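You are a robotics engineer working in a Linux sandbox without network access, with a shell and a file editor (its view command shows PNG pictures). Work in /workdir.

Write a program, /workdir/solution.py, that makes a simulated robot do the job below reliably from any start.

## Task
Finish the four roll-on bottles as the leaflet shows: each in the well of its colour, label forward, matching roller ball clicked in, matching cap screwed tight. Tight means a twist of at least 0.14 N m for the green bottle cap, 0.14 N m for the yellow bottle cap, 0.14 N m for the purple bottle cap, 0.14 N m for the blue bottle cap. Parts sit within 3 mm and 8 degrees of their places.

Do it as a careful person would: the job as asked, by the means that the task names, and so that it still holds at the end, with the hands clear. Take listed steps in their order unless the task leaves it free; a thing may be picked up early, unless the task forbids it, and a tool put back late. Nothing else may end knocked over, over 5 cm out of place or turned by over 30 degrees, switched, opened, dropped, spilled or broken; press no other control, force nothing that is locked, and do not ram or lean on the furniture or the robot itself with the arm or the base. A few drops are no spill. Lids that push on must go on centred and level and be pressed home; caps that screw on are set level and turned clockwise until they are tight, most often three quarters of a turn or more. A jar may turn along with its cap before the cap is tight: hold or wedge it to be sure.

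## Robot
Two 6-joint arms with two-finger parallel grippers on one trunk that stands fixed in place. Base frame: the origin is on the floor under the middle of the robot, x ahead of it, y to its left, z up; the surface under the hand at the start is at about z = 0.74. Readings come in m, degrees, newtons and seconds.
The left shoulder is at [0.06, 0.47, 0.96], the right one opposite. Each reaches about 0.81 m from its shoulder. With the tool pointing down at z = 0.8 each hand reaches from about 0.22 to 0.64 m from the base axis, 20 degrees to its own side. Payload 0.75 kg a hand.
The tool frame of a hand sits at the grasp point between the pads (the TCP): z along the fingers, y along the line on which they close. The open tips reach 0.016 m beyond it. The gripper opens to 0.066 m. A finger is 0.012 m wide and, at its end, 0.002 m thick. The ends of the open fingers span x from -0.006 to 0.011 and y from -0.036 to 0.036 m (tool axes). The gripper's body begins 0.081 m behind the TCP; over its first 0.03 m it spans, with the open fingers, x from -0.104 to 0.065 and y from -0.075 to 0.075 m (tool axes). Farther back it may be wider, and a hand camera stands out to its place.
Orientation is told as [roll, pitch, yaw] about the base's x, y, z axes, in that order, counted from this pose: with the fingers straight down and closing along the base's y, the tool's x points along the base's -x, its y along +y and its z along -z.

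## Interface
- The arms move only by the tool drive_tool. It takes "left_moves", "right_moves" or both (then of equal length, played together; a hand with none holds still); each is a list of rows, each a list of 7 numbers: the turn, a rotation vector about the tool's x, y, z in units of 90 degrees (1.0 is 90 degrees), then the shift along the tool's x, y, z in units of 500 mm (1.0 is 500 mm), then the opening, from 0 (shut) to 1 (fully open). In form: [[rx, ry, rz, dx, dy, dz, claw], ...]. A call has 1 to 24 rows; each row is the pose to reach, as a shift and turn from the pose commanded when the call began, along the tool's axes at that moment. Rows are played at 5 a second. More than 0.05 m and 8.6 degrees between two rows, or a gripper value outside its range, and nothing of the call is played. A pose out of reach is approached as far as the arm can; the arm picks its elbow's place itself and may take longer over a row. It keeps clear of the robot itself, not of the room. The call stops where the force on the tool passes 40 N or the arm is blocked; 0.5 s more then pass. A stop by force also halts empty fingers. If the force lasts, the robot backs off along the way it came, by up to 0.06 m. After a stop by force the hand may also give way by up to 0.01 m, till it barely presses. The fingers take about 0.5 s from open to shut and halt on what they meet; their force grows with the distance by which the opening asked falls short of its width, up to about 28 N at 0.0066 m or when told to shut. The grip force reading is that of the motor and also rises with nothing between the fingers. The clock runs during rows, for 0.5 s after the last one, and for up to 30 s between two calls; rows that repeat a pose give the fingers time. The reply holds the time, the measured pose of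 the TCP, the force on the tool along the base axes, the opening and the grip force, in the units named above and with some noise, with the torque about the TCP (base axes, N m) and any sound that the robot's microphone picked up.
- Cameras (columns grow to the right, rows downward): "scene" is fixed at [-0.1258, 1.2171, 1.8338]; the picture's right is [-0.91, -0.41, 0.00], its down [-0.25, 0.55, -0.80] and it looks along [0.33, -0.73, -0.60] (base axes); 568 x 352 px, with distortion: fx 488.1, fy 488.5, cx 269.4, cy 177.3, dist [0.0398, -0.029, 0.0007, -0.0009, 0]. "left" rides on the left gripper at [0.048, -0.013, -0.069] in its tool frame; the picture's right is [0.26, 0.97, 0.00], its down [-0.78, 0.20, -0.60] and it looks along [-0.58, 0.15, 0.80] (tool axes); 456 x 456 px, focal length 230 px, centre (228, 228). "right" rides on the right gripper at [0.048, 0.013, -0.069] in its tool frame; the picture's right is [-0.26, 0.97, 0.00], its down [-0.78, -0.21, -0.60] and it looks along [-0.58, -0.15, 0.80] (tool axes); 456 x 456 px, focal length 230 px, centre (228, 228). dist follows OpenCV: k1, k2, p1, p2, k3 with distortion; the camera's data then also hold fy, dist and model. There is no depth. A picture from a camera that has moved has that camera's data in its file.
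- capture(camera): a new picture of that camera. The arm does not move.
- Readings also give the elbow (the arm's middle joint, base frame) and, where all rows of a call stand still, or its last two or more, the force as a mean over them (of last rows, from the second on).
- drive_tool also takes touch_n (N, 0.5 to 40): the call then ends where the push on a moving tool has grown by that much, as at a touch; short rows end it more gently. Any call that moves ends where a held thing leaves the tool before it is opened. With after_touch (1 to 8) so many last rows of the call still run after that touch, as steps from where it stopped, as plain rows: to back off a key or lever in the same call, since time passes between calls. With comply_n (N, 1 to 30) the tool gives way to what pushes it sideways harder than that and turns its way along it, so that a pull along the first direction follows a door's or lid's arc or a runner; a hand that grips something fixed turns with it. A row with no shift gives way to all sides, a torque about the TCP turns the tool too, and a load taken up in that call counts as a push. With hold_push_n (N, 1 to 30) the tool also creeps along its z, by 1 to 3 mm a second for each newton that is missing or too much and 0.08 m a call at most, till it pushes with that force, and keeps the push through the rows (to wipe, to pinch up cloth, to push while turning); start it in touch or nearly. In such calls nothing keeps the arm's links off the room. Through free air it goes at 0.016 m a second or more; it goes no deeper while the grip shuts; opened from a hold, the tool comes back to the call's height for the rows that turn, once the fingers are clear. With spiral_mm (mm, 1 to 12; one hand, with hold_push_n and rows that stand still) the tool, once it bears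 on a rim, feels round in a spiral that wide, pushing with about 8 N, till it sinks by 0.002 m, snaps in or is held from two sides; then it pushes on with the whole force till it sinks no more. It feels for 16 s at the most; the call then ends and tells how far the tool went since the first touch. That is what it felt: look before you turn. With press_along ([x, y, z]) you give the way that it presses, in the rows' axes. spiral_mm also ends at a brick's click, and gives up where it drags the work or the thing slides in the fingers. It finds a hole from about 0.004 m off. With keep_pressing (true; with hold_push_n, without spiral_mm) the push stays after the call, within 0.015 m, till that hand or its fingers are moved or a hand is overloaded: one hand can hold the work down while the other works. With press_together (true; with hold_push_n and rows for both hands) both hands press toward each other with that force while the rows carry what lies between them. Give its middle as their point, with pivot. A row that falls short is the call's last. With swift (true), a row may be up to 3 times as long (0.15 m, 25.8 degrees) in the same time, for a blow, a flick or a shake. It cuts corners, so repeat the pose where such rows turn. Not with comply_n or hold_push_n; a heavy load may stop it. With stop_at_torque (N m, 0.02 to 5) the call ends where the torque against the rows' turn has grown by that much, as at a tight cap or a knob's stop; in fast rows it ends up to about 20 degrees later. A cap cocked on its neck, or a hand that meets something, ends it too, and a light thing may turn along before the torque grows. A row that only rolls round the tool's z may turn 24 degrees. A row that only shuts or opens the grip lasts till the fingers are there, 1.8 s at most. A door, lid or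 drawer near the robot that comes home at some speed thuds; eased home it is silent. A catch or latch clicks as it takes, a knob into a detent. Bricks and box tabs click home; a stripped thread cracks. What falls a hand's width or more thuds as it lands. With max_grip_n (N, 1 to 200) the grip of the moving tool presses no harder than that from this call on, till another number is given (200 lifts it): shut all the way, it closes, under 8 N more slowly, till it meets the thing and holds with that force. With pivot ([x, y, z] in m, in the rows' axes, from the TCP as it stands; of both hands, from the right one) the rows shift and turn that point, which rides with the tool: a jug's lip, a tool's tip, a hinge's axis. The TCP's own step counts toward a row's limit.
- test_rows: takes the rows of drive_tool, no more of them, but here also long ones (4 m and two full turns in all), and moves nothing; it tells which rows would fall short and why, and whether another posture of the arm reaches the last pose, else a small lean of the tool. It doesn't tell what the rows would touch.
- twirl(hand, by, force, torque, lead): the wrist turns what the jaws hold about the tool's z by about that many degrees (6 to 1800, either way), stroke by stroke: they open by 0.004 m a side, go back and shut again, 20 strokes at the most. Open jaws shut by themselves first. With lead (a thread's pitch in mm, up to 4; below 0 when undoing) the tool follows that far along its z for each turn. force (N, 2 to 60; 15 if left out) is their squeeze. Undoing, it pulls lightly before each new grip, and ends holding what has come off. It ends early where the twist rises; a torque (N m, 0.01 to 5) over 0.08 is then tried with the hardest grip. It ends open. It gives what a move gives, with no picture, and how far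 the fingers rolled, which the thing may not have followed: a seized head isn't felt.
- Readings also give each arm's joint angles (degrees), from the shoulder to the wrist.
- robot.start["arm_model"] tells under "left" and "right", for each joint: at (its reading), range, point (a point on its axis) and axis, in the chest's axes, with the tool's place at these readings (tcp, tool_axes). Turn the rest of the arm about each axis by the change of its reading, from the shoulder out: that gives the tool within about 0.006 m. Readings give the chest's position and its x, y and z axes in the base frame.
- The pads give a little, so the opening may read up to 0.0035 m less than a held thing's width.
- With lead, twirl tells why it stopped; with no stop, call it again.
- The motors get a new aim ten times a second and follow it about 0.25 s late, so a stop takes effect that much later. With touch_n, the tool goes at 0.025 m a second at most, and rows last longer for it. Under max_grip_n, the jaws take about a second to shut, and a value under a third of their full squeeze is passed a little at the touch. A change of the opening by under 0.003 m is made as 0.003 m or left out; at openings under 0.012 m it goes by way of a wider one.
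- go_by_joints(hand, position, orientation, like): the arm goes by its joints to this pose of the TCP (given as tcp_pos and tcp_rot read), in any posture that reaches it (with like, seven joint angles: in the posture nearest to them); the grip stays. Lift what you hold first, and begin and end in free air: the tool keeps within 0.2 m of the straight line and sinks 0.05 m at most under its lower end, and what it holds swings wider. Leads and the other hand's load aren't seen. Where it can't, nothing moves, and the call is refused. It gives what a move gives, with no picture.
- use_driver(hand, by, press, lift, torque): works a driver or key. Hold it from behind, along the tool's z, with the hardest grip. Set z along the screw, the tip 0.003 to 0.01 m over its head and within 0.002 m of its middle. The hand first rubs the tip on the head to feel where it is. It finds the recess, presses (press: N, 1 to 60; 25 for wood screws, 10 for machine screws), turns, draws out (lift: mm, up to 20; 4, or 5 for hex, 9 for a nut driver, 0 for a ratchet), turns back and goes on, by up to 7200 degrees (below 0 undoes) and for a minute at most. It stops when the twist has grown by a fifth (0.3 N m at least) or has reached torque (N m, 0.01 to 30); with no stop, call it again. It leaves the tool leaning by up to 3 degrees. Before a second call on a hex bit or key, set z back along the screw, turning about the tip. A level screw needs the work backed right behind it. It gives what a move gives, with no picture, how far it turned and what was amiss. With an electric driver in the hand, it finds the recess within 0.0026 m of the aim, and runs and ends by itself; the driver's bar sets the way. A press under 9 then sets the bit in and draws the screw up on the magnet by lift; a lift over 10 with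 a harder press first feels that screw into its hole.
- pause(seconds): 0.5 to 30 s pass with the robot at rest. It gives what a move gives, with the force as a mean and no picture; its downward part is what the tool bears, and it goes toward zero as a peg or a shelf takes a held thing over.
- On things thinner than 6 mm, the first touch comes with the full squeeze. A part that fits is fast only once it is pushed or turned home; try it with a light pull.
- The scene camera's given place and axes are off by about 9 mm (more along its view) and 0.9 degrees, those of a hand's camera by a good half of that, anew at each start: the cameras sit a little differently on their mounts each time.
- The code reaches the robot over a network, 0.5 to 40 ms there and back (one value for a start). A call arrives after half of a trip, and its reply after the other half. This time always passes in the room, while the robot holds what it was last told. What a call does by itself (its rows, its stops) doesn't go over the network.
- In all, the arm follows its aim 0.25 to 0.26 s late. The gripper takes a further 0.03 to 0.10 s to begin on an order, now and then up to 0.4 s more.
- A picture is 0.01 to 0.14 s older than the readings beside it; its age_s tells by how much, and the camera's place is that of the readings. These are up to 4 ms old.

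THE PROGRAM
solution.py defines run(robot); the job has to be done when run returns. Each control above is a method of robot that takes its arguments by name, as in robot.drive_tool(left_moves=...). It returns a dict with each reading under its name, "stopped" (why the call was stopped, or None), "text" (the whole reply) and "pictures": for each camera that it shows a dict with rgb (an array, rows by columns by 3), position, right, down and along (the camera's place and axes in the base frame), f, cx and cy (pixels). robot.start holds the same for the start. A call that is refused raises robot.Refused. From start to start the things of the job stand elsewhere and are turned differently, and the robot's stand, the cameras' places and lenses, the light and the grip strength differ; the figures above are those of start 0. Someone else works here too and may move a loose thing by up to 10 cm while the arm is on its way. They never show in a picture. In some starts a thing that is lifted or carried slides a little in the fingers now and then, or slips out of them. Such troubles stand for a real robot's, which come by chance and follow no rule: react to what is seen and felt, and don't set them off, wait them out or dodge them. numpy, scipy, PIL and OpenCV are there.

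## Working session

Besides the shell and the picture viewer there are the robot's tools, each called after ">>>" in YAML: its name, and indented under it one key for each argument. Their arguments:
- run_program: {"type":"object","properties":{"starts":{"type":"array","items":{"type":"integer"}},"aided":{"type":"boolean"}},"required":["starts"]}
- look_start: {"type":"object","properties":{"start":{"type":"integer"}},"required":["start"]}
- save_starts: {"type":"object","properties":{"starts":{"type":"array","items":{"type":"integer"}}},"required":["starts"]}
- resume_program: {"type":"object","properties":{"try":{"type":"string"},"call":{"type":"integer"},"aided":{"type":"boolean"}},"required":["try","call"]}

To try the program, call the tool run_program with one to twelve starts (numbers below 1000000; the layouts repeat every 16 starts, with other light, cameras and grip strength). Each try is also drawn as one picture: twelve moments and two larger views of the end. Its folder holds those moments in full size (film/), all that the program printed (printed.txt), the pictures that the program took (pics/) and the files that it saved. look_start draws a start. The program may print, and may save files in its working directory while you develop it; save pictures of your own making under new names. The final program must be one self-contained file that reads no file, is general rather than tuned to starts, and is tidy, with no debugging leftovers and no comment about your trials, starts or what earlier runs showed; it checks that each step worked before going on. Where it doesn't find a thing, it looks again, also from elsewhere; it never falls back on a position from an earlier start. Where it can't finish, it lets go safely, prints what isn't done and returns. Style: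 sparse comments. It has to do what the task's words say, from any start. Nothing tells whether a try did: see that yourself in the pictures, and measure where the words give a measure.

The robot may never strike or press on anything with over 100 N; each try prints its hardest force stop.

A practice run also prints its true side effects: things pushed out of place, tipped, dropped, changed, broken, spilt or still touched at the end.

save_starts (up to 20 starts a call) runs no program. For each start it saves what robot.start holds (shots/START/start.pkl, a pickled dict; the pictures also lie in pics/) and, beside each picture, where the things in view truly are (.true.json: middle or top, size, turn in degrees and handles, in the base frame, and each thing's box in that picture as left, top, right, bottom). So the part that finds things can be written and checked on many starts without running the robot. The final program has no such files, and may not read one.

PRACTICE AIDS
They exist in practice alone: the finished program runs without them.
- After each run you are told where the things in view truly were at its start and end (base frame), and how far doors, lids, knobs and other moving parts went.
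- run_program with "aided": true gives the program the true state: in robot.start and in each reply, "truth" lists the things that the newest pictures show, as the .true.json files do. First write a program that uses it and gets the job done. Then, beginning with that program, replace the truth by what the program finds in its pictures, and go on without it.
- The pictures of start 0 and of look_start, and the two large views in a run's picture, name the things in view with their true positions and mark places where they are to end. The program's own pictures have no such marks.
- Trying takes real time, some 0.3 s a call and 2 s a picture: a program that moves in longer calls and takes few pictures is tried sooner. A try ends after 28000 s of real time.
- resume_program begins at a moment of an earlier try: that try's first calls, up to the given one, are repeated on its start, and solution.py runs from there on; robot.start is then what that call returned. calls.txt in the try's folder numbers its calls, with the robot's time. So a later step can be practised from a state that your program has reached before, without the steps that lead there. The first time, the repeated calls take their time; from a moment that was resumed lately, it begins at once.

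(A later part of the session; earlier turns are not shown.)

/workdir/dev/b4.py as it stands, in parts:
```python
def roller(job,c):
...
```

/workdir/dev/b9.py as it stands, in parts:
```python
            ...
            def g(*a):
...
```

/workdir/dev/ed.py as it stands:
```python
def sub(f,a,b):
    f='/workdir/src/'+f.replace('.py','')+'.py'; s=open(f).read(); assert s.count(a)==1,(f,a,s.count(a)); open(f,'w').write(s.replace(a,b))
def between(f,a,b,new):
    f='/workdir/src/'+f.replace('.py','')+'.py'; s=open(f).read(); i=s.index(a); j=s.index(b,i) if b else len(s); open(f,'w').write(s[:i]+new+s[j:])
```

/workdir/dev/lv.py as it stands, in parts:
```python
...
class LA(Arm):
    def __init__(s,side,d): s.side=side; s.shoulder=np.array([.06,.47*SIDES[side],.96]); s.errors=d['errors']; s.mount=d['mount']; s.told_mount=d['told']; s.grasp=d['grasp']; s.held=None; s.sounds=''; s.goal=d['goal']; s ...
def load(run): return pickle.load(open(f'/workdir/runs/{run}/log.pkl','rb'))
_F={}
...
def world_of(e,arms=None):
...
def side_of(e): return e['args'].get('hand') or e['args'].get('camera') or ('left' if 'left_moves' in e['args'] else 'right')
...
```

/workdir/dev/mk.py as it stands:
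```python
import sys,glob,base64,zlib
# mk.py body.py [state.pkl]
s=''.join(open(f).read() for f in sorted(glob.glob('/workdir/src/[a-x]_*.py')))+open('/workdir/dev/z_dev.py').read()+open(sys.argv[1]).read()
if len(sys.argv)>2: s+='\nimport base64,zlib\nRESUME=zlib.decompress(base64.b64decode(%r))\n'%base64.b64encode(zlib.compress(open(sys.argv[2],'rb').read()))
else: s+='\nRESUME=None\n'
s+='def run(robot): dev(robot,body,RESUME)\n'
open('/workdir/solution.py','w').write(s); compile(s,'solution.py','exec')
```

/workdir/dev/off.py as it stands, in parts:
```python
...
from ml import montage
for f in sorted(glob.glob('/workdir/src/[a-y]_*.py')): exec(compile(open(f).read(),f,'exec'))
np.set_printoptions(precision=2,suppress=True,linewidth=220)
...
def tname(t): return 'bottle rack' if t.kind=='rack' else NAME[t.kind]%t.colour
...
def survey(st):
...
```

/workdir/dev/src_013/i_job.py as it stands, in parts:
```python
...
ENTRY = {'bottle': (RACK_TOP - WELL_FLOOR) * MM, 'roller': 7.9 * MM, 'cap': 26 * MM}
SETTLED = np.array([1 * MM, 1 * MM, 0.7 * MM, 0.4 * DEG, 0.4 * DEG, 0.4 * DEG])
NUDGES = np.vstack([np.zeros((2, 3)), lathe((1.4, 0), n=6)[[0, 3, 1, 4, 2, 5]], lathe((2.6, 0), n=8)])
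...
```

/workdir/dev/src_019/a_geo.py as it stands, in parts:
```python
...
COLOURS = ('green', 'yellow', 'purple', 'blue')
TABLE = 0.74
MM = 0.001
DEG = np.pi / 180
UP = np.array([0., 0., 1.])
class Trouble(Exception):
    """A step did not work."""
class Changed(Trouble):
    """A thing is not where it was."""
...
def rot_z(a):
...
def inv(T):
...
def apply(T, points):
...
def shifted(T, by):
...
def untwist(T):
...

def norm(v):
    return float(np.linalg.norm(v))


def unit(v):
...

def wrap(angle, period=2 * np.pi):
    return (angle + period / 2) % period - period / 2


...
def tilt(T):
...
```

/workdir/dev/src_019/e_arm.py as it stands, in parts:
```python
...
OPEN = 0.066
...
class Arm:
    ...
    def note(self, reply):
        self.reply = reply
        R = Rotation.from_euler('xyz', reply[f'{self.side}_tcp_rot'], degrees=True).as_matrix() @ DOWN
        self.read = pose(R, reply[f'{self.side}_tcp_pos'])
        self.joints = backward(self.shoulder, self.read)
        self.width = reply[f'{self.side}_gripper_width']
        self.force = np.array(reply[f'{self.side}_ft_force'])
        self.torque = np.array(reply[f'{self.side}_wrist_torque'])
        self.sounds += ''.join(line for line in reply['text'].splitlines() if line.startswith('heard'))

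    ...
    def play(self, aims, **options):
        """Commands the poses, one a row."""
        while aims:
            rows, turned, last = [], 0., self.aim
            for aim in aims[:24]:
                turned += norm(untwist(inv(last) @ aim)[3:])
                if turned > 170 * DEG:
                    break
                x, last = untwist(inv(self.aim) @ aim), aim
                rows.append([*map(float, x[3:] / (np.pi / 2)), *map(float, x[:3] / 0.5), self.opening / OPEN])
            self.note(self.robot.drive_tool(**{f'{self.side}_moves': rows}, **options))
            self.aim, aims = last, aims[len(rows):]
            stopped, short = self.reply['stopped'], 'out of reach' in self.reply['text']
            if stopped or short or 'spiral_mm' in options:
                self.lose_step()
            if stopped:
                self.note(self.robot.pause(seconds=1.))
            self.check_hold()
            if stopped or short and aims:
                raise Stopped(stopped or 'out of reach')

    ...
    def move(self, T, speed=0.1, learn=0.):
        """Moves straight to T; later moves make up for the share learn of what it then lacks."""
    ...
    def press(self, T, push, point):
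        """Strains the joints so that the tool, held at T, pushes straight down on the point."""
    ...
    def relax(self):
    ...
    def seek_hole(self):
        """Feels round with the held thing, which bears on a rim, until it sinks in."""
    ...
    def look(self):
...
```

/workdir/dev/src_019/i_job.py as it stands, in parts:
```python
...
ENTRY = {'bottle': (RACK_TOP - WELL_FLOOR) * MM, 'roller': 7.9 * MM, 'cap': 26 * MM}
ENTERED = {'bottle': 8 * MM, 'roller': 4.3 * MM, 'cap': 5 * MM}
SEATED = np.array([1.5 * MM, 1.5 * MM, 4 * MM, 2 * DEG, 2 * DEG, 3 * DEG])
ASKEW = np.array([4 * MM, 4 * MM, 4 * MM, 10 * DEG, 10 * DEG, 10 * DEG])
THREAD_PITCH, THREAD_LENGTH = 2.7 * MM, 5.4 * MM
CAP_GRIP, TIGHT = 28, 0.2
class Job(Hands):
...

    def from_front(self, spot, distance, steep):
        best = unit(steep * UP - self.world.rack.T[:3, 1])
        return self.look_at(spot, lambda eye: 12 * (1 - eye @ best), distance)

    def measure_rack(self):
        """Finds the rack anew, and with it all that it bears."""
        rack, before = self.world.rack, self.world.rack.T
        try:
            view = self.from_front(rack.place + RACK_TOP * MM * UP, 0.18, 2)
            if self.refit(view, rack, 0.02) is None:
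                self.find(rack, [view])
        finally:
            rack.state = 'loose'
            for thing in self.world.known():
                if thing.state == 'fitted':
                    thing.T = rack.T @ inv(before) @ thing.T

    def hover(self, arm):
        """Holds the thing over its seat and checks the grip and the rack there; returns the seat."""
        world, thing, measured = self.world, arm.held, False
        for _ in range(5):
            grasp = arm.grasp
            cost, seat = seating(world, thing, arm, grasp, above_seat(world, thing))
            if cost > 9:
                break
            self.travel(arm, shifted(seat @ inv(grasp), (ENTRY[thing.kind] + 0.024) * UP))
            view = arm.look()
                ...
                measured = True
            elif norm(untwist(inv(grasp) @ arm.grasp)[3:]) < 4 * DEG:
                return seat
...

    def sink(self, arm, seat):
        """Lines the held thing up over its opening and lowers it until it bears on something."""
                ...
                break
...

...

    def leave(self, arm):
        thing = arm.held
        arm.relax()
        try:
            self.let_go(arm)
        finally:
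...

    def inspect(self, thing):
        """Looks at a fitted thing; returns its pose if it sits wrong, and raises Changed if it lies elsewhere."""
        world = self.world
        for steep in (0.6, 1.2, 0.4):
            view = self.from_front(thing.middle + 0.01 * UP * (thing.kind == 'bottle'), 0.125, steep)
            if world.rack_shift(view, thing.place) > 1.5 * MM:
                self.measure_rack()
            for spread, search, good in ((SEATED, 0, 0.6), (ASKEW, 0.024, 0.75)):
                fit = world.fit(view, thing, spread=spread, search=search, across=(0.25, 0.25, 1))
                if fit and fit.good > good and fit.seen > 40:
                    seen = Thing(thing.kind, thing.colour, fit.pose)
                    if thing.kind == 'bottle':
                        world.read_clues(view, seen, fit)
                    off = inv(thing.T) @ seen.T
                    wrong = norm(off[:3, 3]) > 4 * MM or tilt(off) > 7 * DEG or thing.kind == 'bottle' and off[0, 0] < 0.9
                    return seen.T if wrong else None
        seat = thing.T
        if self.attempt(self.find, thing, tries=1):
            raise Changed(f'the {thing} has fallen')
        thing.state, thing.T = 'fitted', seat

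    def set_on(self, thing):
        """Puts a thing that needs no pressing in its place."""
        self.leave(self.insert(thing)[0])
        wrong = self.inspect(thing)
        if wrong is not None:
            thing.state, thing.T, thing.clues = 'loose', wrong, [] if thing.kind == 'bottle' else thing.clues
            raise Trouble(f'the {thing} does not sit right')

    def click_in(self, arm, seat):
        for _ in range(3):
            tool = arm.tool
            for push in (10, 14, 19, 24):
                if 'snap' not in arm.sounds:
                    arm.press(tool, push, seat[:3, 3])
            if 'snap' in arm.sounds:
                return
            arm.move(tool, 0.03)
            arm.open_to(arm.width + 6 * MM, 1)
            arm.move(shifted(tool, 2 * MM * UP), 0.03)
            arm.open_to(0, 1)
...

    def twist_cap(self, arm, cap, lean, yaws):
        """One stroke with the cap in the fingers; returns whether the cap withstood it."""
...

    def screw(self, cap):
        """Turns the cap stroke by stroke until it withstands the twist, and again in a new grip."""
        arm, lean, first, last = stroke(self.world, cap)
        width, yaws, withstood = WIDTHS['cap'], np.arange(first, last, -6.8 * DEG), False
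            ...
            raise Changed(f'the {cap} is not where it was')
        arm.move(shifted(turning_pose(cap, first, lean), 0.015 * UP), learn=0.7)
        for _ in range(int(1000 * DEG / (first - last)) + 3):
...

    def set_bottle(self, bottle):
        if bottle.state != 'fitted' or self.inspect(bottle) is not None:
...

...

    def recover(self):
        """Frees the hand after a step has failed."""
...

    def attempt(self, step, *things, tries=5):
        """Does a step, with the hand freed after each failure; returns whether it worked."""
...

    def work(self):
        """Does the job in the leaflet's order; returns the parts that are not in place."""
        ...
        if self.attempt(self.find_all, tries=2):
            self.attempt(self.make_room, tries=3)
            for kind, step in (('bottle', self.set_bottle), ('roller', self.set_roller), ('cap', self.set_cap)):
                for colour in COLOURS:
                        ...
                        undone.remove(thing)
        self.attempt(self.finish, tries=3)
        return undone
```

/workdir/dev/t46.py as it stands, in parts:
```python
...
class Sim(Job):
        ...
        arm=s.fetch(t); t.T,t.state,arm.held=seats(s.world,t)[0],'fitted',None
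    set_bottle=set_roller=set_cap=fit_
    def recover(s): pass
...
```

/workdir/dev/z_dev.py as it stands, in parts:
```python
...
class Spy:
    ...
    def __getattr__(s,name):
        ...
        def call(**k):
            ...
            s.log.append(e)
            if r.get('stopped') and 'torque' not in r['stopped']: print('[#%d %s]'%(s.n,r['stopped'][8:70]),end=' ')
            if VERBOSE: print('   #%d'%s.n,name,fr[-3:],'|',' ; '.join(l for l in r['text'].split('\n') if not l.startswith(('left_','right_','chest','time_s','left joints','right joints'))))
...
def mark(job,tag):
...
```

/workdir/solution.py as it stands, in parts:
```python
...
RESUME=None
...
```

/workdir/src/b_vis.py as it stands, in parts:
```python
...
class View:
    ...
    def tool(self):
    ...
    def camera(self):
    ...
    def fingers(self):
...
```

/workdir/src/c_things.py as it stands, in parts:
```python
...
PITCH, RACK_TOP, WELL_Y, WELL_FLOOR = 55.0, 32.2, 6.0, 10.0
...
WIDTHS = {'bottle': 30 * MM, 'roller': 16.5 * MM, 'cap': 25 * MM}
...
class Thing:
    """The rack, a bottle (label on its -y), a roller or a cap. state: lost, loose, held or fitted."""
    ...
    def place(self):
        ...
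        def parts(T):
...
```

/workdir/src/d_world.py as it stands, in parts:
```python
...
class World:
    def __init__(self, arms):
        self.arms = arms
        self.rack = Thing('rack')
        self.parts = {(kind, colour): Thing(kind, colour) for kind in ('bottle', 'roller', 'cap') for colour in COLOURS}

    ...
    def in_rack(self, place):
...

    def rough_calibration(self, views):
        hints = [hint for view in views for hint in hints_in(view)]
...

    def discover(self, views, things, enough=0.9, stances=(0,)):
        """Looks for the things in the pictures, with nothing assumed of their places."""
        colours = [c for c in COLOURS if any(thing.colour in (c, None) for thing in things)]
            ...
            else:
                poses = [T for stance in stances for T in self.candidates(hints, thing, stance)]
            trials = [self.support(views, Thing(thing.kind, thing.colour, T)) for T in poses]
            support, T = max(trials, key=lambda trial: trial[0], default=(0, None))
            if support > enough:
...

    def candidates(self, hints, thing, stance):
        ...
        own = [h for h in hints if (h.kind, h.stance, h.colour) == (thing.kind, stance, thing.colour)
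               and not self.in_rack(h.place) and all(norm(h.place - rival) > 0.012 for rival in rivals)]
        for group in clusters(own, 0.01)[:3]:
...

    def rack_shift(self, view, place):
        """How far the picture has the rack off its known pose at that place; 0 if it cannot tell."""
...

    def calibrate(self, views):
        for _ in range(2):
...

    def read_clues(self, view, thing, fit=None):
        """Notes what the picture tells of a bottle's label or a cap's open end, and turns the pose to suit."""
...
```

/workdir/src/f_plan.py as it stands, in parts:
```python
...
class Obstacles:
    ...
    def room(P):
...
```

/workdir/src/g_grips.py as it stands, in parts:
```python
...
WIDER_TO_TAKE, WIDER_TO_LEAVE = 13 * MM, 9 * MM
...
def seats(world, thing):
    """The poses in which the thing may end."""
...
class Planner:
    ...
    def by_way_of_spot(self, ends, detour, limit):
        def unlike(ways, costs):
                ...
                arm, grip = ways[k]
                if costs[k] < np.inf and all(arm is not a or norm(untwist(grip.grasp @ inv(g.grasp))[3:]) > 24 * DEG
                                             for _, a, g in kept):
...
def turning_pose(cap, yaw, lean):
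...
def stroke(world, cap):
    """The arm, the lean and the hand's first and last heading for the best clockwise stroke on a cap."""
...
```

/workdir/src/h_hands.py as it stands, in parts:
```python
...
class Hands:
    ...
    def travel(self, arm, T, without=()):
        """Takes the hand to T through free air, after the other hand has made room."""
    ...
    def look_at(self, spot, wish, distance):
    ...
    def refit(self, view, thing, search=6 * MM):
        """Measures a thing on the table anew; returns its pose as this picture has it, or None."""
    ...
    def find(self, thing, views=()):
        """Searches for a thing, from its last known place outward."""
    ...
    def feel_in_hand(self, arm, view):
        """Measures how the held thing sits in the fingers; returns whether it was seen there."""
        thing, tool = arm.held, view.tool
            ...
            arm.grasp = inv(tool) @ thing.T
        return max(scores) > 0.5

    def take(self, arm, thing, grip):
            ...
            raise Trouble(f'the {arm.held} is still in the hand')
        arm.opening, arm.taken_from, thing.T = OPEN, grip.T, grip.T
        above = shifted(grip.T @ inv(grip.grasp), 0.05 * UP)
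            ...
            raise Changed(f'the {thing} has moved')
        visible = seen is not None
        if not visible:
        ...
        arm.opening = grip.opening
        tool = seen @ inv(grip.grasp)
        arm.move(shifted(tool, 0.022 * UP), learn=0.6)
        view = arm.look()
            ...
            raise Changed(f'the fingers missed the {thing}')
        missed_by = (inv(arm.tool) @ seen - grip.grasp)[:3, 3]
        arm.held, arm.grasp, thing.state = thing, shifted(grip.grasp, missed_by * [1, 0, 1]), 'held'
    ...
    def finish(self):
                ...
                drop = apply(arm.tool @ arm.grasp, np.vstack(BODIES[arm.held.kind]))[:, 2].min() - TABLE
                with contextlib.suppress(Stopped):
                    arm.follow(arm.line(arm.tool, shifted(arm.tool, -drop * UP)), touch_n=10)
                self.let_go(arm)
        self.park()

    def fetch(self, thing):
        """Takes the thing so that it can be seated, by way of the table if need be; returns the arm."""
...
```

```bash
cd /workdir; cat dev/t37.py | head -20; python3 dev/t37.py 019_start46 305 323 | cut -c1-170; python3 dev/t37.py 019_start43 311 317| cut -c1-170; python3 dev/t37.py 019_start40 268 275| cut -c1-170
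```

```text
# t37.py run from to: insertion trace with truth
exec(open('/workdir/dev/lv.py').read().split("if __name__")[0])
np.set_printoptions(precision=1)
run=sys.argv[1]; L=load(run)
for e in L:
    st=[x.split(':')[0] for x in e['stack']]; s=side_of(e); d=e['arms'][s]
    if not int(sys.argv[2])<=e['n']<=int(sys.argv[3]) or e['name']!='drive_tool' or not d['held'] or 'fetch' in st or 'travel' in st: continue
    c,k=d['held'].split(); W=world_of(e); seat=seats(W,W.parts[k,c])[0]; A=LA(s,d); A.note(e['reply']); T=A.tool@d['grasp']; G=A.tool_at(A.goal)@d['grasp']
    TR={t['name']:t for t in e['reply'].get('truth') or []}; t=TR.get(NAME[k]%c); r=TR.get('bottle rack'); tt=''
    if t and r:
        R=rot_z(r['yaw']*DEG); w=np.array(r['centre'])+R@[(COLOURS.index(c)-1.5)*.055,.006,0]; tt='true %s yaw %.0f tilt %d'%((np.array(t['centre'])-w)[:2]/MM,wrap(t['yaw']-r['yaw'],360),t['tilt'])
    print(e['n'],[x for x in st if x not in('move','follow','play','call')][-1],'goal',(G-seat)[:3,3]/MM,'at',(T-seat)[:3,3]/MM,'F',A.force,tt)
305 sink goal [-0.1  0.1 23.7] at [-0.  -1.7 20.9] F [-0.5  0.3  1.5] true [0.9 1.6] yaw -37 tilt 2
306 sink goal [-0.1  0.1 17.7] at [-0.3 -1.5 14.3] F [-0.5 -1.8  1.6] true [-0.1  1.6] yaw -37 tilt 2
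307 sink goal [-0.1  0.1 13.7] at [ 0.6 -0.7 11.9] F [-1.7 -1.2  2.1] true [0.9 2.6] yaw -37 tilt 2
308 sink goal [-0.1  0.1 11.7] at [-0.4  0.9 13.1] F [-0.6 -0.2  1.9] true [-0.1  3.6] yaw -37 tilt 1
309 sink goal [-0.1  0.1  6.7] at [0.9 0.3 6.6] F [0.5 0.  2. ] true [0.9 3.6] yaw -37 tilt 2
310 sink goal [-0.1  0.1  3.2] at [1.2 0.8 6.5] F [-0.8  0.   3.5] true [1.9 4.6] yaw -37 tilt 2
311 sink goal [-0.1  0.1 -0.3] at [2.3 2.4 6.7] F [-2.9 -4.4  4.7] true [2.9 5.6] yaw -37 tilt 2
312 seek_hole goal [-0.1  0.1 -0.3] at [2.3 0.1 4.5] F [-2.  -2.6 11.2] true [1.9 3.6] yaw -41 tilt 10
313 press goal [ -5.   -8.2 -21.9] at [ 3.3 -0.6  1.8] F [-0.2 -1.  23.2] true [2.9 3.6] yaw -42 tilt 23
314 press goal [ -8.2 -11.7 -32.2] at [ 3.6 -2.6  0. ] F [ 0.2 -4.2 32.2] true [2.9 2.6] yaw -40 tilt 34
315 press goal [-12.2 -16.4 -44.8] at [ 3.2 -2.9 -0.4] F [-2.5 -5.7 38.8] true [2.9 1.6] yaw -41 tilt 34
316 press goal [-16.5 -21.3 -57.3] at [ 3.1 -3.   0.5] F [ 0.6 -0.6  0.2] true [2.9 1.6] yaw -41 tilt 35
318 relax goal [ 3.  -2.8  0.4] at [ 2.9 -3.1  0.2] F [ 0.2 -0.6  0.5] true [2.9 1.6] yaw -41 tilt 35
319 recover goal [ 2.8 -3.  50. ] at [ 3.3 -3.8 48.9] F [ 1.   0.4 -2.9] true [3.9 1.6] yaw -41 tilt 35
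311 sink goal [ 0.1 -0.1 23.9] at [-0.6 -0.9 22.6] F [ 0.2 -0.2  2.1] true [ 0.  -2.5] yaw -83 tilt 1
312 sink goal [ 0.1 -0.1 17.9] at [-0.4 -0.6 17.2] F [-0.1 -1.   1.6] true [ 1.  -1.5] yaw -83 tilt 1
313 sink goal [ 0.1 -0.1 13.9] at [-0.4 -0.1 12.8] F [-0.3  1.3  2.7] true [ 1.  -1.5] yaw -83 tilt 1
314 sink goal [ 0.1 -0.1  6.9] at [ 0.5 -0.4  9. ] F [-3.   5.1  2.4] true [ 1.  -1.5] yaw -83 tilt 1
315 sink goal [ 0.1 -0.1  3.4] at [ 0.8 -0.7  7.2] F [-2.2  5.   3.6] true [ 2.  -1.5] yaw -83 tilt 1
316 sink goal [ 0.1 -0.1 -0.1] at [ 1.1 -1.3  7. ] F [-4.4  4.9  5. ] true [ 2.  -2.5] yaw -83 tilt 1
317 seek_hole goal [ 0.1 -0.1 -0.1] at [ 0.9 -4.   6.9] F [ 2.6 -3.3 10. ] true [ 2.  -5.5] yaw -84 tilt 5
268 sink goal [-0.2 -0.  23.8] at [-1.2 -1.1 22.9] F [-3.   4.9  2. ] true [-3.5 -1.4] yaw -119 tilt 0
269 sink goal [-0.2  0.  17.8] at [ 1.9 -0.2 20.8] F [-1.2  1.7  2.1] true [-0.5 -0.4] yaw -119 tilt 0
270 sink goal [-0.2 -0.  13.8] at [ 1.1  0.8 14.2] F [-0.6  2.5  1.7] true [-1.5  0.6] yaw -119 tilt 0
271 sink goal [-0.2 -0.  11.8] at [-0.   1.2 11.2] F [-2.   4.2  1.4] true [-2.5  0.6] yaw -119 tilt 1
272 sink goal [-0.2 -0.   6.8] at [-0.2 -0.7  6.2] F [-2.   2.4  1.9] true [-2.5 -1.4] yaw -119 tilt 1
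273 sink goal [-0.2 -0.   3.3] at [-0.  -0.9  6. ] F [ 0.8 -0.3  4. ] true [-2.5 -1.4] yaw -119 tilt 0
274 sink goal [-0.2 -0.  -0.2] at [ 0.1 -1.1  6. ] F [-3.3  3.5  8.4] true [-2.5 -1.4] yaw -120 tilt 1
275 seek_hole goal [-0.2 -0.  -0.2] at [ 4.5 -0.8 -1.7] F [-2.3  1.8  0.9] true [ 2.5 -1.4] yaw -122 tilt 1
```

```bash
cd /workdir; cat > dev/t55.py <<'E'
exec(open('/workdir/dev/lv.py').read().split("if __name__")[0])
for run in sys.argv[1:]:
    L=load(run); out=''; on=False
    for i,e in enumerate(L):
        st=[x.split(':')[0] for x in e['stack']]; nx=[x.split(':')[0] for x in L[min(i+1,len(L)-1)]['stack']]; s=side_of(e); d=e['arms'][s]
        if d['held'] and 'roller' in d['held'] and ('sink' in st and 'sink' not in nx or 'click_in' in st) and e['name']=='drive_tool':
            c,k=d['held'].split(); W=world_of(e); seat=seats(W,W.parts[k,c])[0]; A=LA(s,d); A.note(e['reply']); p=(A.tool@d['grasp']-seat)[:3,3]/MM
            out+=(' | ' if 'sink' in st else ' ')+'%.1f/%.0f%s'%(p[2],A.force[2],'*'*('snap' in e['reply']['text']))
    print(run[-2:],out)
E
python3 dev/t55.py $(cd runs; ls -d 016* 019*)
```

```text
32  | 1.2/6 -0.3/14* | 1.9/5 0.8/16* | 1.0/6 -0.4/15* | 2.0/5 -0.4/16*
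33  | 0.6/6 -0.5/14* | 1.1/6 -0.2/15* | 3.3/5 1.2/16*
34  | 0.9/6 0.4/15 -0.4/21* | 1.9/9 0.5/17* | 0.9/6 -1.3/17* | 0.9/5 -0.1/14*
35  | 1.4/5 -0.5/14* | 1.9/6 0.1/15* | 1.1/7 -0.5/16* | 2.5/5 2.2/16*
36  | 0.9/5 -0.8/15* | 1.2/5 -0.4/16* | 3.6/5 1.9/15* | 0.7/8 -0.8/17*
37  | -0.3/7 -0.9/15 -4.3/19* | 2.0/5 0.1/16* | 1.8/7 0.5/16* | 1.8/6 0.2/16*
38  | 1.9/6 0.1/15* | 1.9/7 0.3/17* | 1.7/6 0.3/16* | 2.3/6 0.3/16*
39  | 1.5/6 -0.5/15* | 6.6/5 | 6.4/7 | 6.4/5 | 6.5/7 | 0.3/5 -1.4/14* | 1.4/5 -0.1/15* | 0.7/9 -1.0/14*
40  | -0.5/6 -2.0/16* | 0.6/6 -0.8/17* | 6.0/8 | -0.4/4 -2.1/16*
41  | 2.0/6 1.6/14 -0.5/17* | 1.8/6 0.2/15*
42  | 1.4/8 0.1/16* | 1.3/8 -0.4/17* | 1.3/6 0.2/15* | 1.9/7 0.5/17*
43  | -1.0/6 -2.8/16* | 0.5/5 -0.7/16* | 7.0/5 | 0.7/7 -1.3/17*
44  | 0.1/5 -1.6/14* | 1.7/6 0.3/19* | -0.2/8 -1.6/17* | -0.3/6 -0.8/15 -2.0/19*
45  | 1.7/6 0.3/15* | 1.6/7 0.2/16* | 1.1/5 -0.3/17* | 0.6/8 -0.7/16*
46  | 0.2/6 -1.4/14* | 0.8/8 -0.3/17* | 0.0/7 -1.3/16* | 6.7/5 1.8/23 0.0/32 -0.4/39 0.5/0 | 0.7/8 -1.0/16 -1.5/21*
47  | 1.6/6 0.3/16* | 2.0/7 0.6/14* | 1.1/6 -0.3/16* | 1.7/6 0.0/15*
```

```bash
cd /workdir; cat > dev/t56.py <<'E'
exec(open('/workdir/dev/lv.py').read().split("if __name__")[0])
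run=sys.argv[1]; L=load(run); name=sys.argv[2]; prev=None
for e in L:
    s,T=e['things'][name]
    if prev is None or s!=prev[0] or T is not None and s=='loose' and norm(T[:3,3]-prev[1][:3,3])>.004: print(e['n'],s,None if T is None else (T[:3,3].round(3),round(T[2,2],1)),e['stack'][-4:-1])
    prev=s,T
E
python3 dev/t56.py 019_start44 'yellow roller' | cut -c1-200;  python3 dev/t56.py 019_start44 'green roller' | cut -c1-200; python3 dev/lv.py 019_start44 420 440 | grep LOOK
```

```text
1 lost None ['g:1904', 'find_all:1614', 'survey:1397']
49 loose (array([0.47, 0.15, 0.75]), np.float64(-0.1)) ['look_at:1439', 'travel:1426', 'follow:936']
402 held (array([0.47, 0.15, 0.75]), np.float64(-0.1)) ['take:1539', 'move:943', 'follow:936']
416 loose (array([ 0.49, -0.05,  0.83]), np.float64(1.0)) ['leave:1703', 'let_go:1546', 'open_to:966']
418 fitted (array([ 0.49, -0.05,  0.83]), np.float64(1.0)) ['park:1432', 'travel:1426', 'follow:936']
427 lost (array([ 0.49, -0.05,  0.83]), np.float64(1.0)) ['look_at:1439', 'travel:1426', 'follow:936']
438 loose (array([ 0.79, -0.04,  0.75]), np.float64(-0.1)) ['relax:957', 'move:943', 'follow:936']
1 lost None ['g:1904', 'find_all:1614', 'survey:1397']
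49 loose (array([ 0.36, -0.23,  0.75]), np.float64(-0.1)) ['look_at:1439', 'travel:1426', 'follow:936']
292 held (array([ 0.36, -0.23,  0.75]), np.float64(-0.1)) ['take:1539', 'move:943', 'follow:936']
299 loose (array([ 0.38, -0.06,  0.75]), np.float64(-0.1)) ['put_down:1557', 'let_go:1546', 'open_to:966']
312 loose (array([ 0.39, -0.03,  0.75]), np.float64(-0.1)) ['take:1510', 'travel:1426', 'follow:936']
319 held (array([ 0.39, -0.03,  0.75]), np.float64(-0.1)) ['take:1539', 'move:943', 'follow:936']
325 loose (array([ 0.38, -0.06,  0.75]), np.float64(-0.1)) ['put_down:1557', 'let_go:1546', 'open_to:966']
334 held (array([ 0.38, -0.06,  0.75]), np.float64(-0.1)) ['take:1539', 'move:943', 'follow:936']
349 loose (array([ 0.5 , -0.1 ,  0.83]), np.float64(1.0)) ['leave:1703', 'let_go:1546', 'open_to:966']
351 fitted (array([ 0.5 , -0.1 ,  0.83]), np.float64(1.0)) ['look_at:1439', 'travel:1426', 'follow:936']
357 lost (array([ 0.5 , -0.1 ,  0.83]), np.float64(1.0)) ['look_at:1439', 'travel:1426', 'follow:936']
395 fitted (array([ 0.5 , -0.1 ,  0.83]), np.float64(1.0)) ['take:1510', 'travel:1426', 'follow:936']
422 LOOK right set_roller/inspect/from_front/look_at/look
424 LOOK right set_roller/inspect/from_front/look_at/look
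426 LOOK right set_roller/inspect/from_front/look_at/look
428 LOOK right set_roller/inspect/find/look_at/look
430 LOOK right set_roller/inspect/find/look_at/look
433 LOOK right set_roller/inspect/find/look_at/look
435 LOOK right set_roller/inspect/find/look_at/look
437 LOOK right set_roller/inspect/find/look_at/look
```

```bash
cd /workdir; python3 dev/lv.py 019_start44 293 336 | cut -c1-150 | sed 's/set_roller\/insert\/fetch//; s/err \[.*\] [0-9.]* F/F/'; python3 dev/crop.py 019_start44 70 293 295 302 304 311 313 >/dev/null
```

```text
293 LOOK right /take/look
294 r /put_down/travel 24 t473 p [369.7 -53.4 117.5] F [-4.5 -6.   0.2] Tz -0.03 w14.3 g33 
295 r /put_down/travel 5 t475 p [369.6 -53.6  52.7] F [0.4 0.1 0.8] Tz -0.01 w14.3 g33 
296 LOOK right /put_down/look
297 r /put_down/move 3 t476 p [369.4 -53.6  26.8] F [0.4 0.  1.8] Tz 0.01 w14.3 g33 
298 r /put_down/move 3 t477 p [370.6 -55.   15.1] F [0.2 1.2 5. ] Tz -0.03 w14.3 g33 
299 r _roller/insert/fetch/put_down/let_go/open_to 1 t478 p [371.  -54.3  14.9] F [1.9 3.4 9. ] Tz 0.02 w25.7 g1 
300 r /put_down/let_go/move 4 t480 p [370.7 -53.9  64.2] F [-0.2 -0.1 -2.3] Tz 0.00 w25.4 g0 
301 r /take/travel 6 t482 p [362.4 -49.2  62. ] F [ 3.   6.5 -2.7] Tz -0.05 w65.3 g0 
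302 LOOK right /take/look
303 r /take/move 3 t483 p [362.4 -48.9  34.6] F [-2.6 -4.8  2. ] Tz -0.07 w29.4 g0 
304 LOOK right /take/look
305 r /take/move 3 t484 p [363.3 -49.7  21.9] F [-3.1 -5.3  1.9] Tz -0.07 w29.4 g0 
306 r /take/move 3 t485 p [366.2 -49.5  16. ] F [0.9 0.7 0.4] Tz -0.05 w29.4 g0 
307 r /take/open_to 1 t486 p [366.7 -49.4  16. ] F [0.  1.  1.5] Tz -0.11 w0.0 g23 
308 r /take/open_to 3 t488 p [365.6 -49.5  15.3] F [-1.4 -2.8  2.7] Tz 0.01 w30.0 g0 
309 r /take/move 4 t489 p [365.6 -53.3  64.5] F [ 1.   0.4 -3.2] Tz 0.08 w30.0 g0 
310 r /take/travel 3 t490 p [363.6 -50.8  64.4] F [ 1.4  2.1 -2.1] Tz 0.00 w65.9 g0 
311 LOOK right /take/look
312 r /take/travel 18 t496 p [394.7 -18.   65.5] F [-3.8 -4.9  1.5] Tz -0.01 w65.9 g0 
313 LOOK right /take/look
314 r /take/move 3 t497 p [394.3 -19.3  37.1] F [0.3 0.3 2.3] Tz 0.01 w30.0 g0 
315 LOOK right /take/look
316 r /take/move 3 t498 p [396.1 -22.   23.1] F [-1.9 -1.5  2.1] Tz 0.04 w30.0 g0 
317 r /take/move 5 t500 p [397.5 -22.6  16.7] F [-3.4 -4.3  1.3] Tz -0.04 w30.0 g0 
318 r /take/open_to 1 t501 p [398.2 -23.   16.1] F [1.  2.9 3.6] Tz -0.07 w14.3 g33 
319 r /take/move 4 t502 p [399.4 -22.1  57.7] F [-0.3  0.2 -3.5] Tz 0.01 w14.3 g33 
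320 LOOK right /take/look
321 r /put_down/travel 17 t506 p [367.2 -53.7  53.3] F [ 2.7  3.5 -2.9] Tz 0.00 w14.3 g34 
322 LOOK right /put_down/look
323 r /put_down/move 3 t507 p [368.6 -52.7  26.9] F [0.2 0.5 0.6] Tz 0.02 w14.3 g33 
324 r /put_down/move 3 t508 p [369.8 -54.1  16.2] F [1.2 1.1 5.1] Tz 0.01 w14.3 g33 
325 r _roller/insert/fetch/put_down/let_go/open_to 1 t509 p [369.9 -54.2  15.7] F [0.4 1.3 3.5] Tz 0.00 w25.4 g0 
326 r /put_down/let_go/move 4 t511 p [370.1 -53.8  64.1] F [ 0.   0.1 -3.8] Tz -0.01 w25.4 g0 
327 r /take/travel 7 t513 p [362.9 -48.8  61.9] F [ 4.1  7.  -2.4] Tz -0.08 w65.9 g0 
328 LOOK right /take/look
329 r /take/move 3 t514 p [362.  -49.4  33.7] F [-0.1  1.4  1.8] Tz -0.08 w29.7 g0 
330 LOOK right /take/look
331 r /take/move 3 t516 p [363.9 -50.8  22.6] F [-2.5 -5.   1.9] Tz -0.08 w29.7 g0 
332 r /take/move 3 t517 p [364.5 -50.2  15.8] F [-2.2 -4.7  2.4] Tz -0.05 w29.7 g0 
333 r /take/open_to 1 t518 p [365.5 -49.9  16. ] F [-1.6 -3.7  2.3] Tz -0.11 w14.3 g34 
334 r /take/move 4 t519 p [364.9 -51.3  54.8] F [-1.1  0.1 -3.4] Tz 0.08 w14.3 g33 
335 LOOK right /take/look
336 r set_roller/insert/hover/travel 24 t525 p [ 496.  -107.5  142.8] F [1.9 0.6 1.3] Tz 0.06 w14.3 g33 
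```

```bash
cd /workdir; cat > /tmp/e.py <<'E'
exec(open('/workdir/dev/ed.py').read())
f='d_world'
sub(f,"""        self.arms = arms
        self.rack = Thing('rack')
""","""        self.arms, self.room = arms, None
        self.rack = Thing('rack')
""")
sub(f,'''    def rough_calibration(''','''    def in_the_open(self, place):
        """Whether a place is neither on the rack nor behind a board, whose drawings look like parts."""
        boxes = self.room.boxes if self.room else []
        return not (self.in_rack(place) or any((abs(apply(inv(T), [*place, TABLE + 0.01])) < half).all() for T, half in boxes))

    def rough_calibration(''')
sub(f,"and not self.in_rack(h.place) and all(","and self.in_the_open(h.place) and all(")
sub(f,'''"""Looks for the things in the pictures, with nothing assumed of their places."""''','''"""Looks for the things all over the pictures."""''')
sub(f,'''                poses = [T for stance in stances for T in self.candidates(hints, thing, stance)]
''','''                poses = [T for stance in stances for T in self.candidates(hints, thing, stance)]
                poses += [thing.T] if thing.T is not None else []
''')
sub(f,'''    def calibrate(self, views):''','''    def near_seat(self, view, thing):
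        """The pose in which the picture shows a fitted thing, or None, and whether that is its seat."""
        for spread, search, good in ((SEATED, 0, 0.6), (ASKEW, 0.024, 0.75)):
            fit = self.fit(view, thing, spread=spread, search=search, across=(0.25, 0.25, 1))
            if fit and fit.good > good and fit.seen > 40:
                seen = Thing(thing.kind, thing.colour, fit.pose)
                if thing.kind == 'bottle':
                    self.read_clues(view, seen, fit)
                off = inv(thing.T) @ seen.T
                aside = np.cross(seen.middle - thing.middle, unit(thing.middle - view.camera[:3, 3]))
                return seen.T, norm(aside) < 3.5 * MM and tilt(off) < 8 * DEG and (thing.kind != 'bottle' or off[0, 0] > 0.9)
        return None, False

    def calibrate(self, views):''')
sub(f,'''SETTLED = ''','''SEATED = np.array([1.5 * MM, 1.5 * MM, 4 * MM, 2 * DEG, 2 * DEG, 3 * DEG])
ASKEW = np.array([4 * MM, 4 * MM, 4 * MM, 10 * DEG, 10 * DEG, 10 * DEG])
SETTLED = ''')
sub('a_geo','''def norm(v):''','''def angle(A, B):
    return norm(untwist(inv(A) @ B)[3:])


def norm(v):''')
sub('a_geo','''def wrap(angle, period=2 * np.pi):
    return (angle + period / 2) % period - period / 2''','''def wrap(a, period=2 * np.pi):
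    return (a + period / 2) % period - period / 2''')
sub('e_arm',"turned += norm(untwist(inv(last) @ aim)[3:])","turned += angle(last, aim)")
sub('e_arm',"""        self.torque = np.array(reply[f'{self.side}_wrist_torque'])
""","")
sub('g_grips',"norm(untwist(grip.grasp @ inv(g.grasp))[3:])","angle(grip.grasp, g.grasp)")
f='h_hands'
between(f,"        arm.opening, arm.taken_from, thing.T = OPEN","        visible = ",'''        arm.opening, arm.taken_from = OPEN, grip.T
        known, above = thing.T, shifted(grip.T @ inv(grip.grasp), 0.05 * UP)
        self.travel(arm, above)
        view = arm.look()
        seen = self.refit(view, thing)
        if seen is None:
            self.find(thing, [view])
        if angle(known, thing.T) > 12 * DEG or seen is None and norm(thing.place - known[:3, 3]) > 3 * MM:
            raise Changed(f'the {thing} has moved')
''')
sub(f,'''        tool = seen @ inv(grip.grasp)
''','''        tool = seen @ inv(known) @ grip.T @ inv(grip.grasp)
''')
sub(f,"missed_by = (inv(arm.tool) @ seen - grip.grasp)[:3, 3]","missed_by = (inv(arm.tool) @ tool @ grip.grasp - grip.grasp)[:3, 3]")
sub(f,'''        thing = arm.held
        self.travel(arm, shifted(spot @ inv(arm.grasp), 0.04 * UP))
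        self.feel_in_hand(arm, arm.look())
''','''        thing, grasp = arm.held, arm.grasp
        self.travel(arm, shifted(spot @ inv(grasp), 0.04 * UP))
        self.feel_in_hand(arm, arm.look())
        if angle(grasp, arm.grasp) > 6 * DEG:
            raise Changed(f'the {thing} has turned in the fingers')
''')
sub(f,'''        """Measures how the held thing sits in the fingers; returns whether it was seen there."""''','''        """Measures how the held thing sits in the fingers."""''')
sub(f,'''        return max(scores) > 0.5
''','')
sub(f,'''        thing = arm.held
        around, back''','''        thing = arm.held
        self.feel_in_hand(arm, arm.look())
        around, back''')
f='i_job'
between(f,"ENTERED = ","THREAD_PITCH,",'''ENTERED = {'bottle': 9.5 * MM, 'roller': 4.3 * MM, 'cap': 5.5 * MM}
NUDGES = 2.3 * MM * np.array([[-1, 0], [1, 0], [0, 1], [0, -1], [-1.8, 0], [1.8, 0], [-1, 1], [1, -1], [1, 1], [-1, -1]])
''')
between(f,"    def from_front(","            if self.refit(view, rack, 0.02)",'''    def measure_rack(self):
        """Finds the rack anew, and with it all that it bears."""
        rack, before = self.world.rack, self.world.rack.T
        best = unit(2 * UP - before[:3, 1])
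        try:
            view = self.look_at(rack.place + RACK_TOP * MM * UP, lambda eye: 12 * (1 - eye @ best), 0.18)
''')
sub(f,"norm(untwist(inv(grasp) @ arm.grasp)[3:])","angle(grasp, arm.grasp)")
between(f,"    def sink(","    def leave(",'''    def sink(self, arm, seat, gaps):
        """Lines the held thing up over its opening and lowers it until it bears on something."""
        tool, entry = seat @ inv(arm.grasp), ENTRY[arm.held.kind]
        for gap in gaps:
            arm.move(shifted(tool, (entry + gap * MM) * UP), 0.04, learn=0.5)
            if gap <= 6 and norm((arm.tool @ arm.grasp - seat)[:2, 3]) < 0.7 * MM:
                break
        bearing = max(4.5, arm.force[2] + 2)
        for height in np.arange(entry - MM, -9 * MM, -3.5 * MM):
            arm.move(shifted(tool, height * UP), 0.03)
            if arm.force[2] > bearing:
                break

    def feel_for(self, arm, seat):
        """Feels for the opening, a bottle by sliding and a light part by tapping; returns whether it went in."""
        def above():
            return (arm.tool @ arm.grasp - seat)[2, 3]

        kind, aside = arm.held.kind, unit(arm.tool[:3, 1] * [1, 1, 0])
        self.sink(arm, seat, (16, 10, 6, 4))
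        if kind == 'bottle' and above() > 8 * MM:
            arm.seek_hole()
        for nudge in NUDGES @ [np.cross(aside, UP), aside]:
            if kind == 'bottle' or above() < ENTERED[kind]:
                break
            arm.relax()
            arm.move(shifted(arm.tool, (ENTRY[kind] + 4 * MM - above()) * UP), 0.04)
            self.sink(arm, shifted(seat, nudge), (5, 4, 3))
        if -4 * MM < above() < ENTERED[kind] or 'snap' in arm.sounds:
            return True
        arm.relax()
        arm.move(shifted(arm.tool, (ENTRY[kind] + 0.015 - above()) * UP), 0.05)
        return False

    def insert(self, thing):
        """Fetches the thing and lowers it onto its seat; returns the arm, which still holds it."""
        arm = self.fetch(thing)
        arm.sounds = ''
        for _ in range(2):
            if self.feel_for(arm, self.hover(arm)):
                return arm
            self.measure_rack()
        raise Trouble(f'the {thing} does not go onto its seat')

''')
between(f,"    def inspect(","    def twist_cap(",'''    def inspect(self, thing):
        """Looks at a fitted thing from its sides; returns its pose if it sits wrong, and raises Changed if it is gone."""
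        world, spot, tried, wrong = self.world, thing.middle + 0.01 * UP * (thing.kind == 'bottle'), [], []
        front, back = (unit(0.6 * UP + sign * world.rack.T[:3, 1]) for sign in (-1, 1))

        def wish(eye):
            return 12 * min(1 - eye @ front, 1.15 - eye @ back) + 4 * sum(eye @ old > 0.92 for old in tried)

        while len(tried) < 4 and len(wrong) < 2:
            view = self.look_at(spot, wish, 0.125)
            tried.append(unit(view.camera[:3, 3] - spot))
            if world.rack_shift(view, thing.place) > 1.5 * MM:
                self.measure_rack()
            seen, right = world.near_seat(view, thing)
            if right:
                return None
            wrong += [] if seen is None else [seen]
        if wrong:
            return wrong[-1]
        seat = thing.T
        if self.attempt(self.find, thing, tries=1) and norm(thing.place - seat[:3, 3]) > 4 * MM:
            raise Changed(f'the {thing} has fallen')
        thing.state, thing.T = 'fitted', seat
        return None

    def set_on(self, thing):
        """Puts a thing that needs no pressing in its place."""
        if thing.state != 'fitted':
            self.leave(self.insert(thing))
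        wrong = self.inspect(thing)
        if wrong is not None:
            thing.state, thing.T, thing.clues = 'loose', wrong, [] if thing.kind == 'bottle' else thing.clues
            raise Trouble(f'the {thing} does not sit right')

    def click_in(self, roller):
        if roller.state == 'fitted':
            return
        arm = self.insert(roller)
        tool = arm.tool
        for push in (10, 14, 18):
            if 'snap' not in arm.sounds and (tool - arm.tool)[2, 3] < 3.5 * MM:
                arm.press(tool, push, (tool @ arm.grasp)[:3, 3])
        if 'snap' not in arm.sounds:
            raise Trouble(f'the {roller} does not click in')
        self.leave(arm)

''')
between(f,"    def set_bottle(","    def recover(",'''    def cap(self, cap):
        if cap.state != 'fitted':
            self.set_on(cap)
        try:
            self.screw(cap)
        except Changed:
            self.recover()
            self.inspect(cap)
            raise
        cap.T = shifted(seats(self.world, cap)[0], -THREAD_LENGTH * UP)
        if self.inspect(cap) is not None:
            raise Trouble(f'the {cap} is not screwed home')

''')
between(f,"            for kind, step in (","        self.attempt(self.finish",'''            for kind, step in (('bottle', self.set_on), ('roller', self.click_in), ('cap', self.screw_on)):
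                for colour in COLOURS * 2:
                    thing = next((thing for thing in undone if thing.colour == colour), None)
                    if thing and thing.kind == kind and self.attempt(step, thing):
                        undone.remove(thing)
''')
sub(f,"def cap(self, cap):","def screw_on(self, cap):")
sub(f,"*things, tries=5):","*things, tries=3):")
sub(f,"self.attempt(self.make_room, tries=3)","self.attempt(self.make_room)")
sub(f,"self.attempt(self.finish, tries=3)","self.attempt(self.finish)")
E
python3 /tmp/e.py; sed -i 's/^def load(run)/LA.torque=property(lambda s: np.array(s.reply[s.side+"_wrist_torque"]))\ndef load(run)/' dev/lv.py; sed -n '/def screw_on/,/def recover/p' src/i_job.py
```

```text
    def screw_on(self, cap):
        if cap.state != 'fitted':
            self.set_on(cap)
        try:
            self.screw(cap)
        except Changed:
            self.recover()
            self.inspect(cap)
            raise
        cap.T = shifted(seats(self.world, cap)[0], -THREAD_LENGTH * UP)
        if self.inspect(cap) is not None:
            raise Trouble(f'the {cap} is not screwed home')

    def recover(self):
```

```bash
cd /workdir; cat > /tmp/e.py <<'E'
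exec(open('/workdir/dev/ed.py').read())
f='i_job'
between(f,"    def screw_on(","        cap.T = shifted(seats",'''    def screw_on(self, cap):
        if cap.state == 'fitted':
            self.inspect(cap)
        else:
            self.set_on(cap)
        self.screw(cap)
''')
sub(f,"            wrong += [] if seen is None else [seen]\n","            if seen is not None:\n                wrong.append(seen)\n")
sub(f,'''        for push in (10, 14, 18):
            if 'snap' not in arm.sounds and (tool - arm.tool)[2, 3] < 3.5 * MM:
                arm.press(tool, push, (tool @ arm.grasp)[:3, 3])
''','''        with contextlib.suppress(Stopped):
            for push in (10, 14, 18):
                if 'snap' not in arm.sounds and (tool - arm.tool)[2, 3] < 3.5 * MM:
                    arm.press(tool, push, (tool @ arm.grasp)[:3, 3])
''')
between(f,"        arm, lean, first, last = stroke(","        arm.move(shifted(turning_pose(cap, first, lean), 0.015",'''        width, withstood = WIDTHS['cap'], False
        for measured in (False, True):
            arm, lean, first, last = stroke(self.world, cap)
            arm.opening = width + WIDER_TO_TAKE
            self.travel(arm, shifted(turning_pose(cap, first, lean), 0.03 * UP))
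            if measured or self.world.rack_shift(arm.look(), cap.place) < 2.5 * MM:
                break
            self.measure_rack()
        yaws = np.arange(first, last, -6.8 * DEG)
''')
E
python3 /tmp/e.py
cat > dev/b9.py <<'E'

def body(job):
    for name in ('find_all','set_on','click_in','screw_on','make_room'):
        def wrap_(f,name=name):
            def g(*a):
                r=f(*a)
                if not(name=='set_on' and a[0].kind=='cap'): mark(job,name+' '+' '.join(map(str,a)))
                return r
            return g
        setattr(job,name,wrap_(getattr(job,name)))
    if RESUME:
        job.find_all=job.make_room=lambda:None
        for name in ('set_on','screw_on'):
            def wrap2(f,done=[t for t in job.world.parts.values() if t.state=='fitted']): return lambda t: None if t in done else f(t)
            setattr(job,name,wrap2(getattr(job,name)))
    print('undone',[str(t) for t in job.work()])
E
sed -i "s/if r.get('stopped') and 'torque' not in r\['stopped'\]/if r.get('stopped') and 'torque' not in r['stopped'] and 'it sank' not in r['stopped']/" dev/z_dev.py
sed -i 's/set_bottle=set_roller=set_cap=fit_/set_on=click_in=screw_on=fit_/' dev/t46.py
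cat dev/sm.py; python3 dev/t33.py 0 3 9 2>&1 | cut -c1-200 | head -12
```

```text
# sm.py runs : one line per part: takes, put-downs, hovers, wiggles, presses, in-hand slides
exec(open('/workdir/dev/lv.py').read().split("if __name__")[0])
np.set_printoptions(precision=1)
for run in sys.argv[1:]:
    L=load(run); out=''; lastg={}; laststep=None
    for i,e in enumerate(L):
        st=[x.split(':')[0] for x in e['stack']]; s=side_of(e); d=e['arms'][s]; nx=L[min(i+1,len(L)-1)]['arms'][s]; S='/'.join(st)
        step=[x for x in st if x.startswith(('set_','make_room','recover'))][:1]
        if step!=laststep and step: out+=' '+{'set_bottle':'B','set_roller':'R','set_cap':'C','make_room':'M','recover':'REC'}[step[0]]+':'
        laststep=step
        if e['name']=='capture':
            if 'find' in st: out+='f'
            elif 'examine' in st: out+='e'
            elif 'measure_rack' in st: out+='K'
            elif 'hover' in st: out+='h'
            elif 'put_down' in st: out+='d'
            elif 'inspect' in st: out+='i '
            if d['held'] and nx['held'] and ('hover' in st or 'put_down' in st):
                x=untwist(nx['grasp']@inv(d['grasp'])); p=norm((nx['grasp']-d['grasp'])[:3,3])/MM; a=norm(x[3:])/DEG
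                if p>1.5 or a>2.5: out+='<#%d %.1fmm %.0fd>'%(e['n'],p,a)
        elif 'take/open_to' in S and e['args'][s+'_moves'][0][6]==0: out+='T' if e['reply'][s+'_gripper_width']>.01 else 'miss'
        elif 'seek_hole' in st and e['name']=='drive_tool': out+='w'
        elif 'press' in st: out+='P' if 'snap' in e['reply']['text'] else 'p'
        if e['reply'].get('stopped') and 'screw' not in st and 'seek_hole' not in st: out+='[STOP#%d]'%e['n']
        if 'out of reach' in e['reply']['text']: out+='[reach#%d]'%e['n']
    print(run[-2:] if 0 else run,out)
0 17s 8.7/1 7.9/1(2.3) 10.3/1(2.2) 5.7/1(2.0) 9.4/1(7.4) 11.6/72 7.6/2 7.1/1 7.2/72 11.6/1(0.9) 8.0/1(0.7) 10.9/2(0.1) 12.1/0(1.1)
   green bottle left (0, 0) False 0.2
   blue cap right (1, -15) True 1.1
   up right (0, 20) False 1.4
   inv right None True 2.3
  lying left None True 3.3
Traceback (most recent call last):
  File "/workdir/dev/t33.py", line 26, in <module>
    c.T=seats(W,c)[0]; a,l,y=stroke(W,c); print('  ',a.side,l/DEG,len(y),'%.1f'%(time.time()-t0))
                       ^^^^^
ValueError: too many values to unpack (expected 3)
```

```bash
cd /workdir; sed -i "s#glob.glob('/workdir/src/\[a-y\]_\*.py')#glob.glob(__import__('os').environ.get('SRC','/workdir/src')+'/[a-y]_*.py')#" dev/off.py; cat > dev/t57.py <<'E'
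exec(open('/workdir/dev/lv.py').read().split("if __name__")[0])
for st in map(int,sys.argv[1:]):
    W,V,TR=survey(st)
    W.rough_calibration(V); W.discover(V,[W.rack,*W.parts.values()]); W.calibrate(V)
    th=W.known(); A=np.array([t.place[:2] for t in th]); B=np.array([TR[tname(t)]['centre'][:2] for t in th]); A-=A.mean(0); B-=B.mean(0)
    a=np.arctan2((A[:,0]*B[:,1]-A[:,1]*B[:,0]).sum(),(A*B).sum()); d=np.linalg.norm(A@rot_z(a)[:2,:2].T-B,axis=1)/MM
    print(st,len(th),'%.2f %.1f'%(np.sqrt((d**2).mean()),d.max()),end=' | ',flush=True)
print()
E
export OMP_NUM_THREADS=1 OPENBLAS_NUM_THREADS=1; (SRC=/workdir/dev/src_019 python3 dev/t57.py 0 1 2 3 5 6 7 9 10 12 14 15 > /tmp/a1 2>&1 & python3 dev/t57.py 0 1 2 3 5 6 7 9 10 12 14 15 > /tmp/a2 2>&1; wait); cat /tmp/a1 /tmp/a2
sed -i "s/x.startswith(('set_','make_room','recover'))/x in ('set_on','click_in','screw_on','make_room','recover')/; s/{'set_bottle':'B','set_roller':'R','set_cap':'C',/{'set_on':'B','click_in':'R','screw_on':'C',/; s/out+='i '/out+='i'/" dev/sm.py
python3 - <<'E'
s=open('/workdir/dev/sm.py').read()
s=s.replace("        elif 'press' in st:","        elif 'feel_for' in st and 'relax' in st: out+='n'\n        elif 'let_go' in st and 'leave' in st and 'open_to' in st: out+='. '\n        elif 'press' in st:")
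open('/workdir/dev/sm.py','w').write(s)
E
python3 dev/mk.py dev/b9.py
```

```text
0 13 0.55 1.0 | 1 13 0.55 1.4 | 2 13 0.71 1.7 | 3 13 0.47 0.9 | 5 12 0.47 1.0 | 6 13 0.55 0.9 | 7 13 0.43 1.0 | 9 13 0.42 0.7 | 10 13 0.64 1.2 | 12 13 0.47 0.7 | 14 12 0.48 0.8 | 15 13 0.43 0.8 | 
0 13 0.59 1.3 | 1 13 0.56 1.4 | 2 13 0.67 1.5 | 3 13 0.47 0.9 | 5 12 0.46 1.0 | 6 13 0.55 0.9 | 7 13 0.43 1.0 | 9 13 0.42 0.7 | 10 13 0.64 1.1 | 12 13 0.47 0.7 | 14 12 0.50 0.8 | 15 13 0.45 0.8 | 
```

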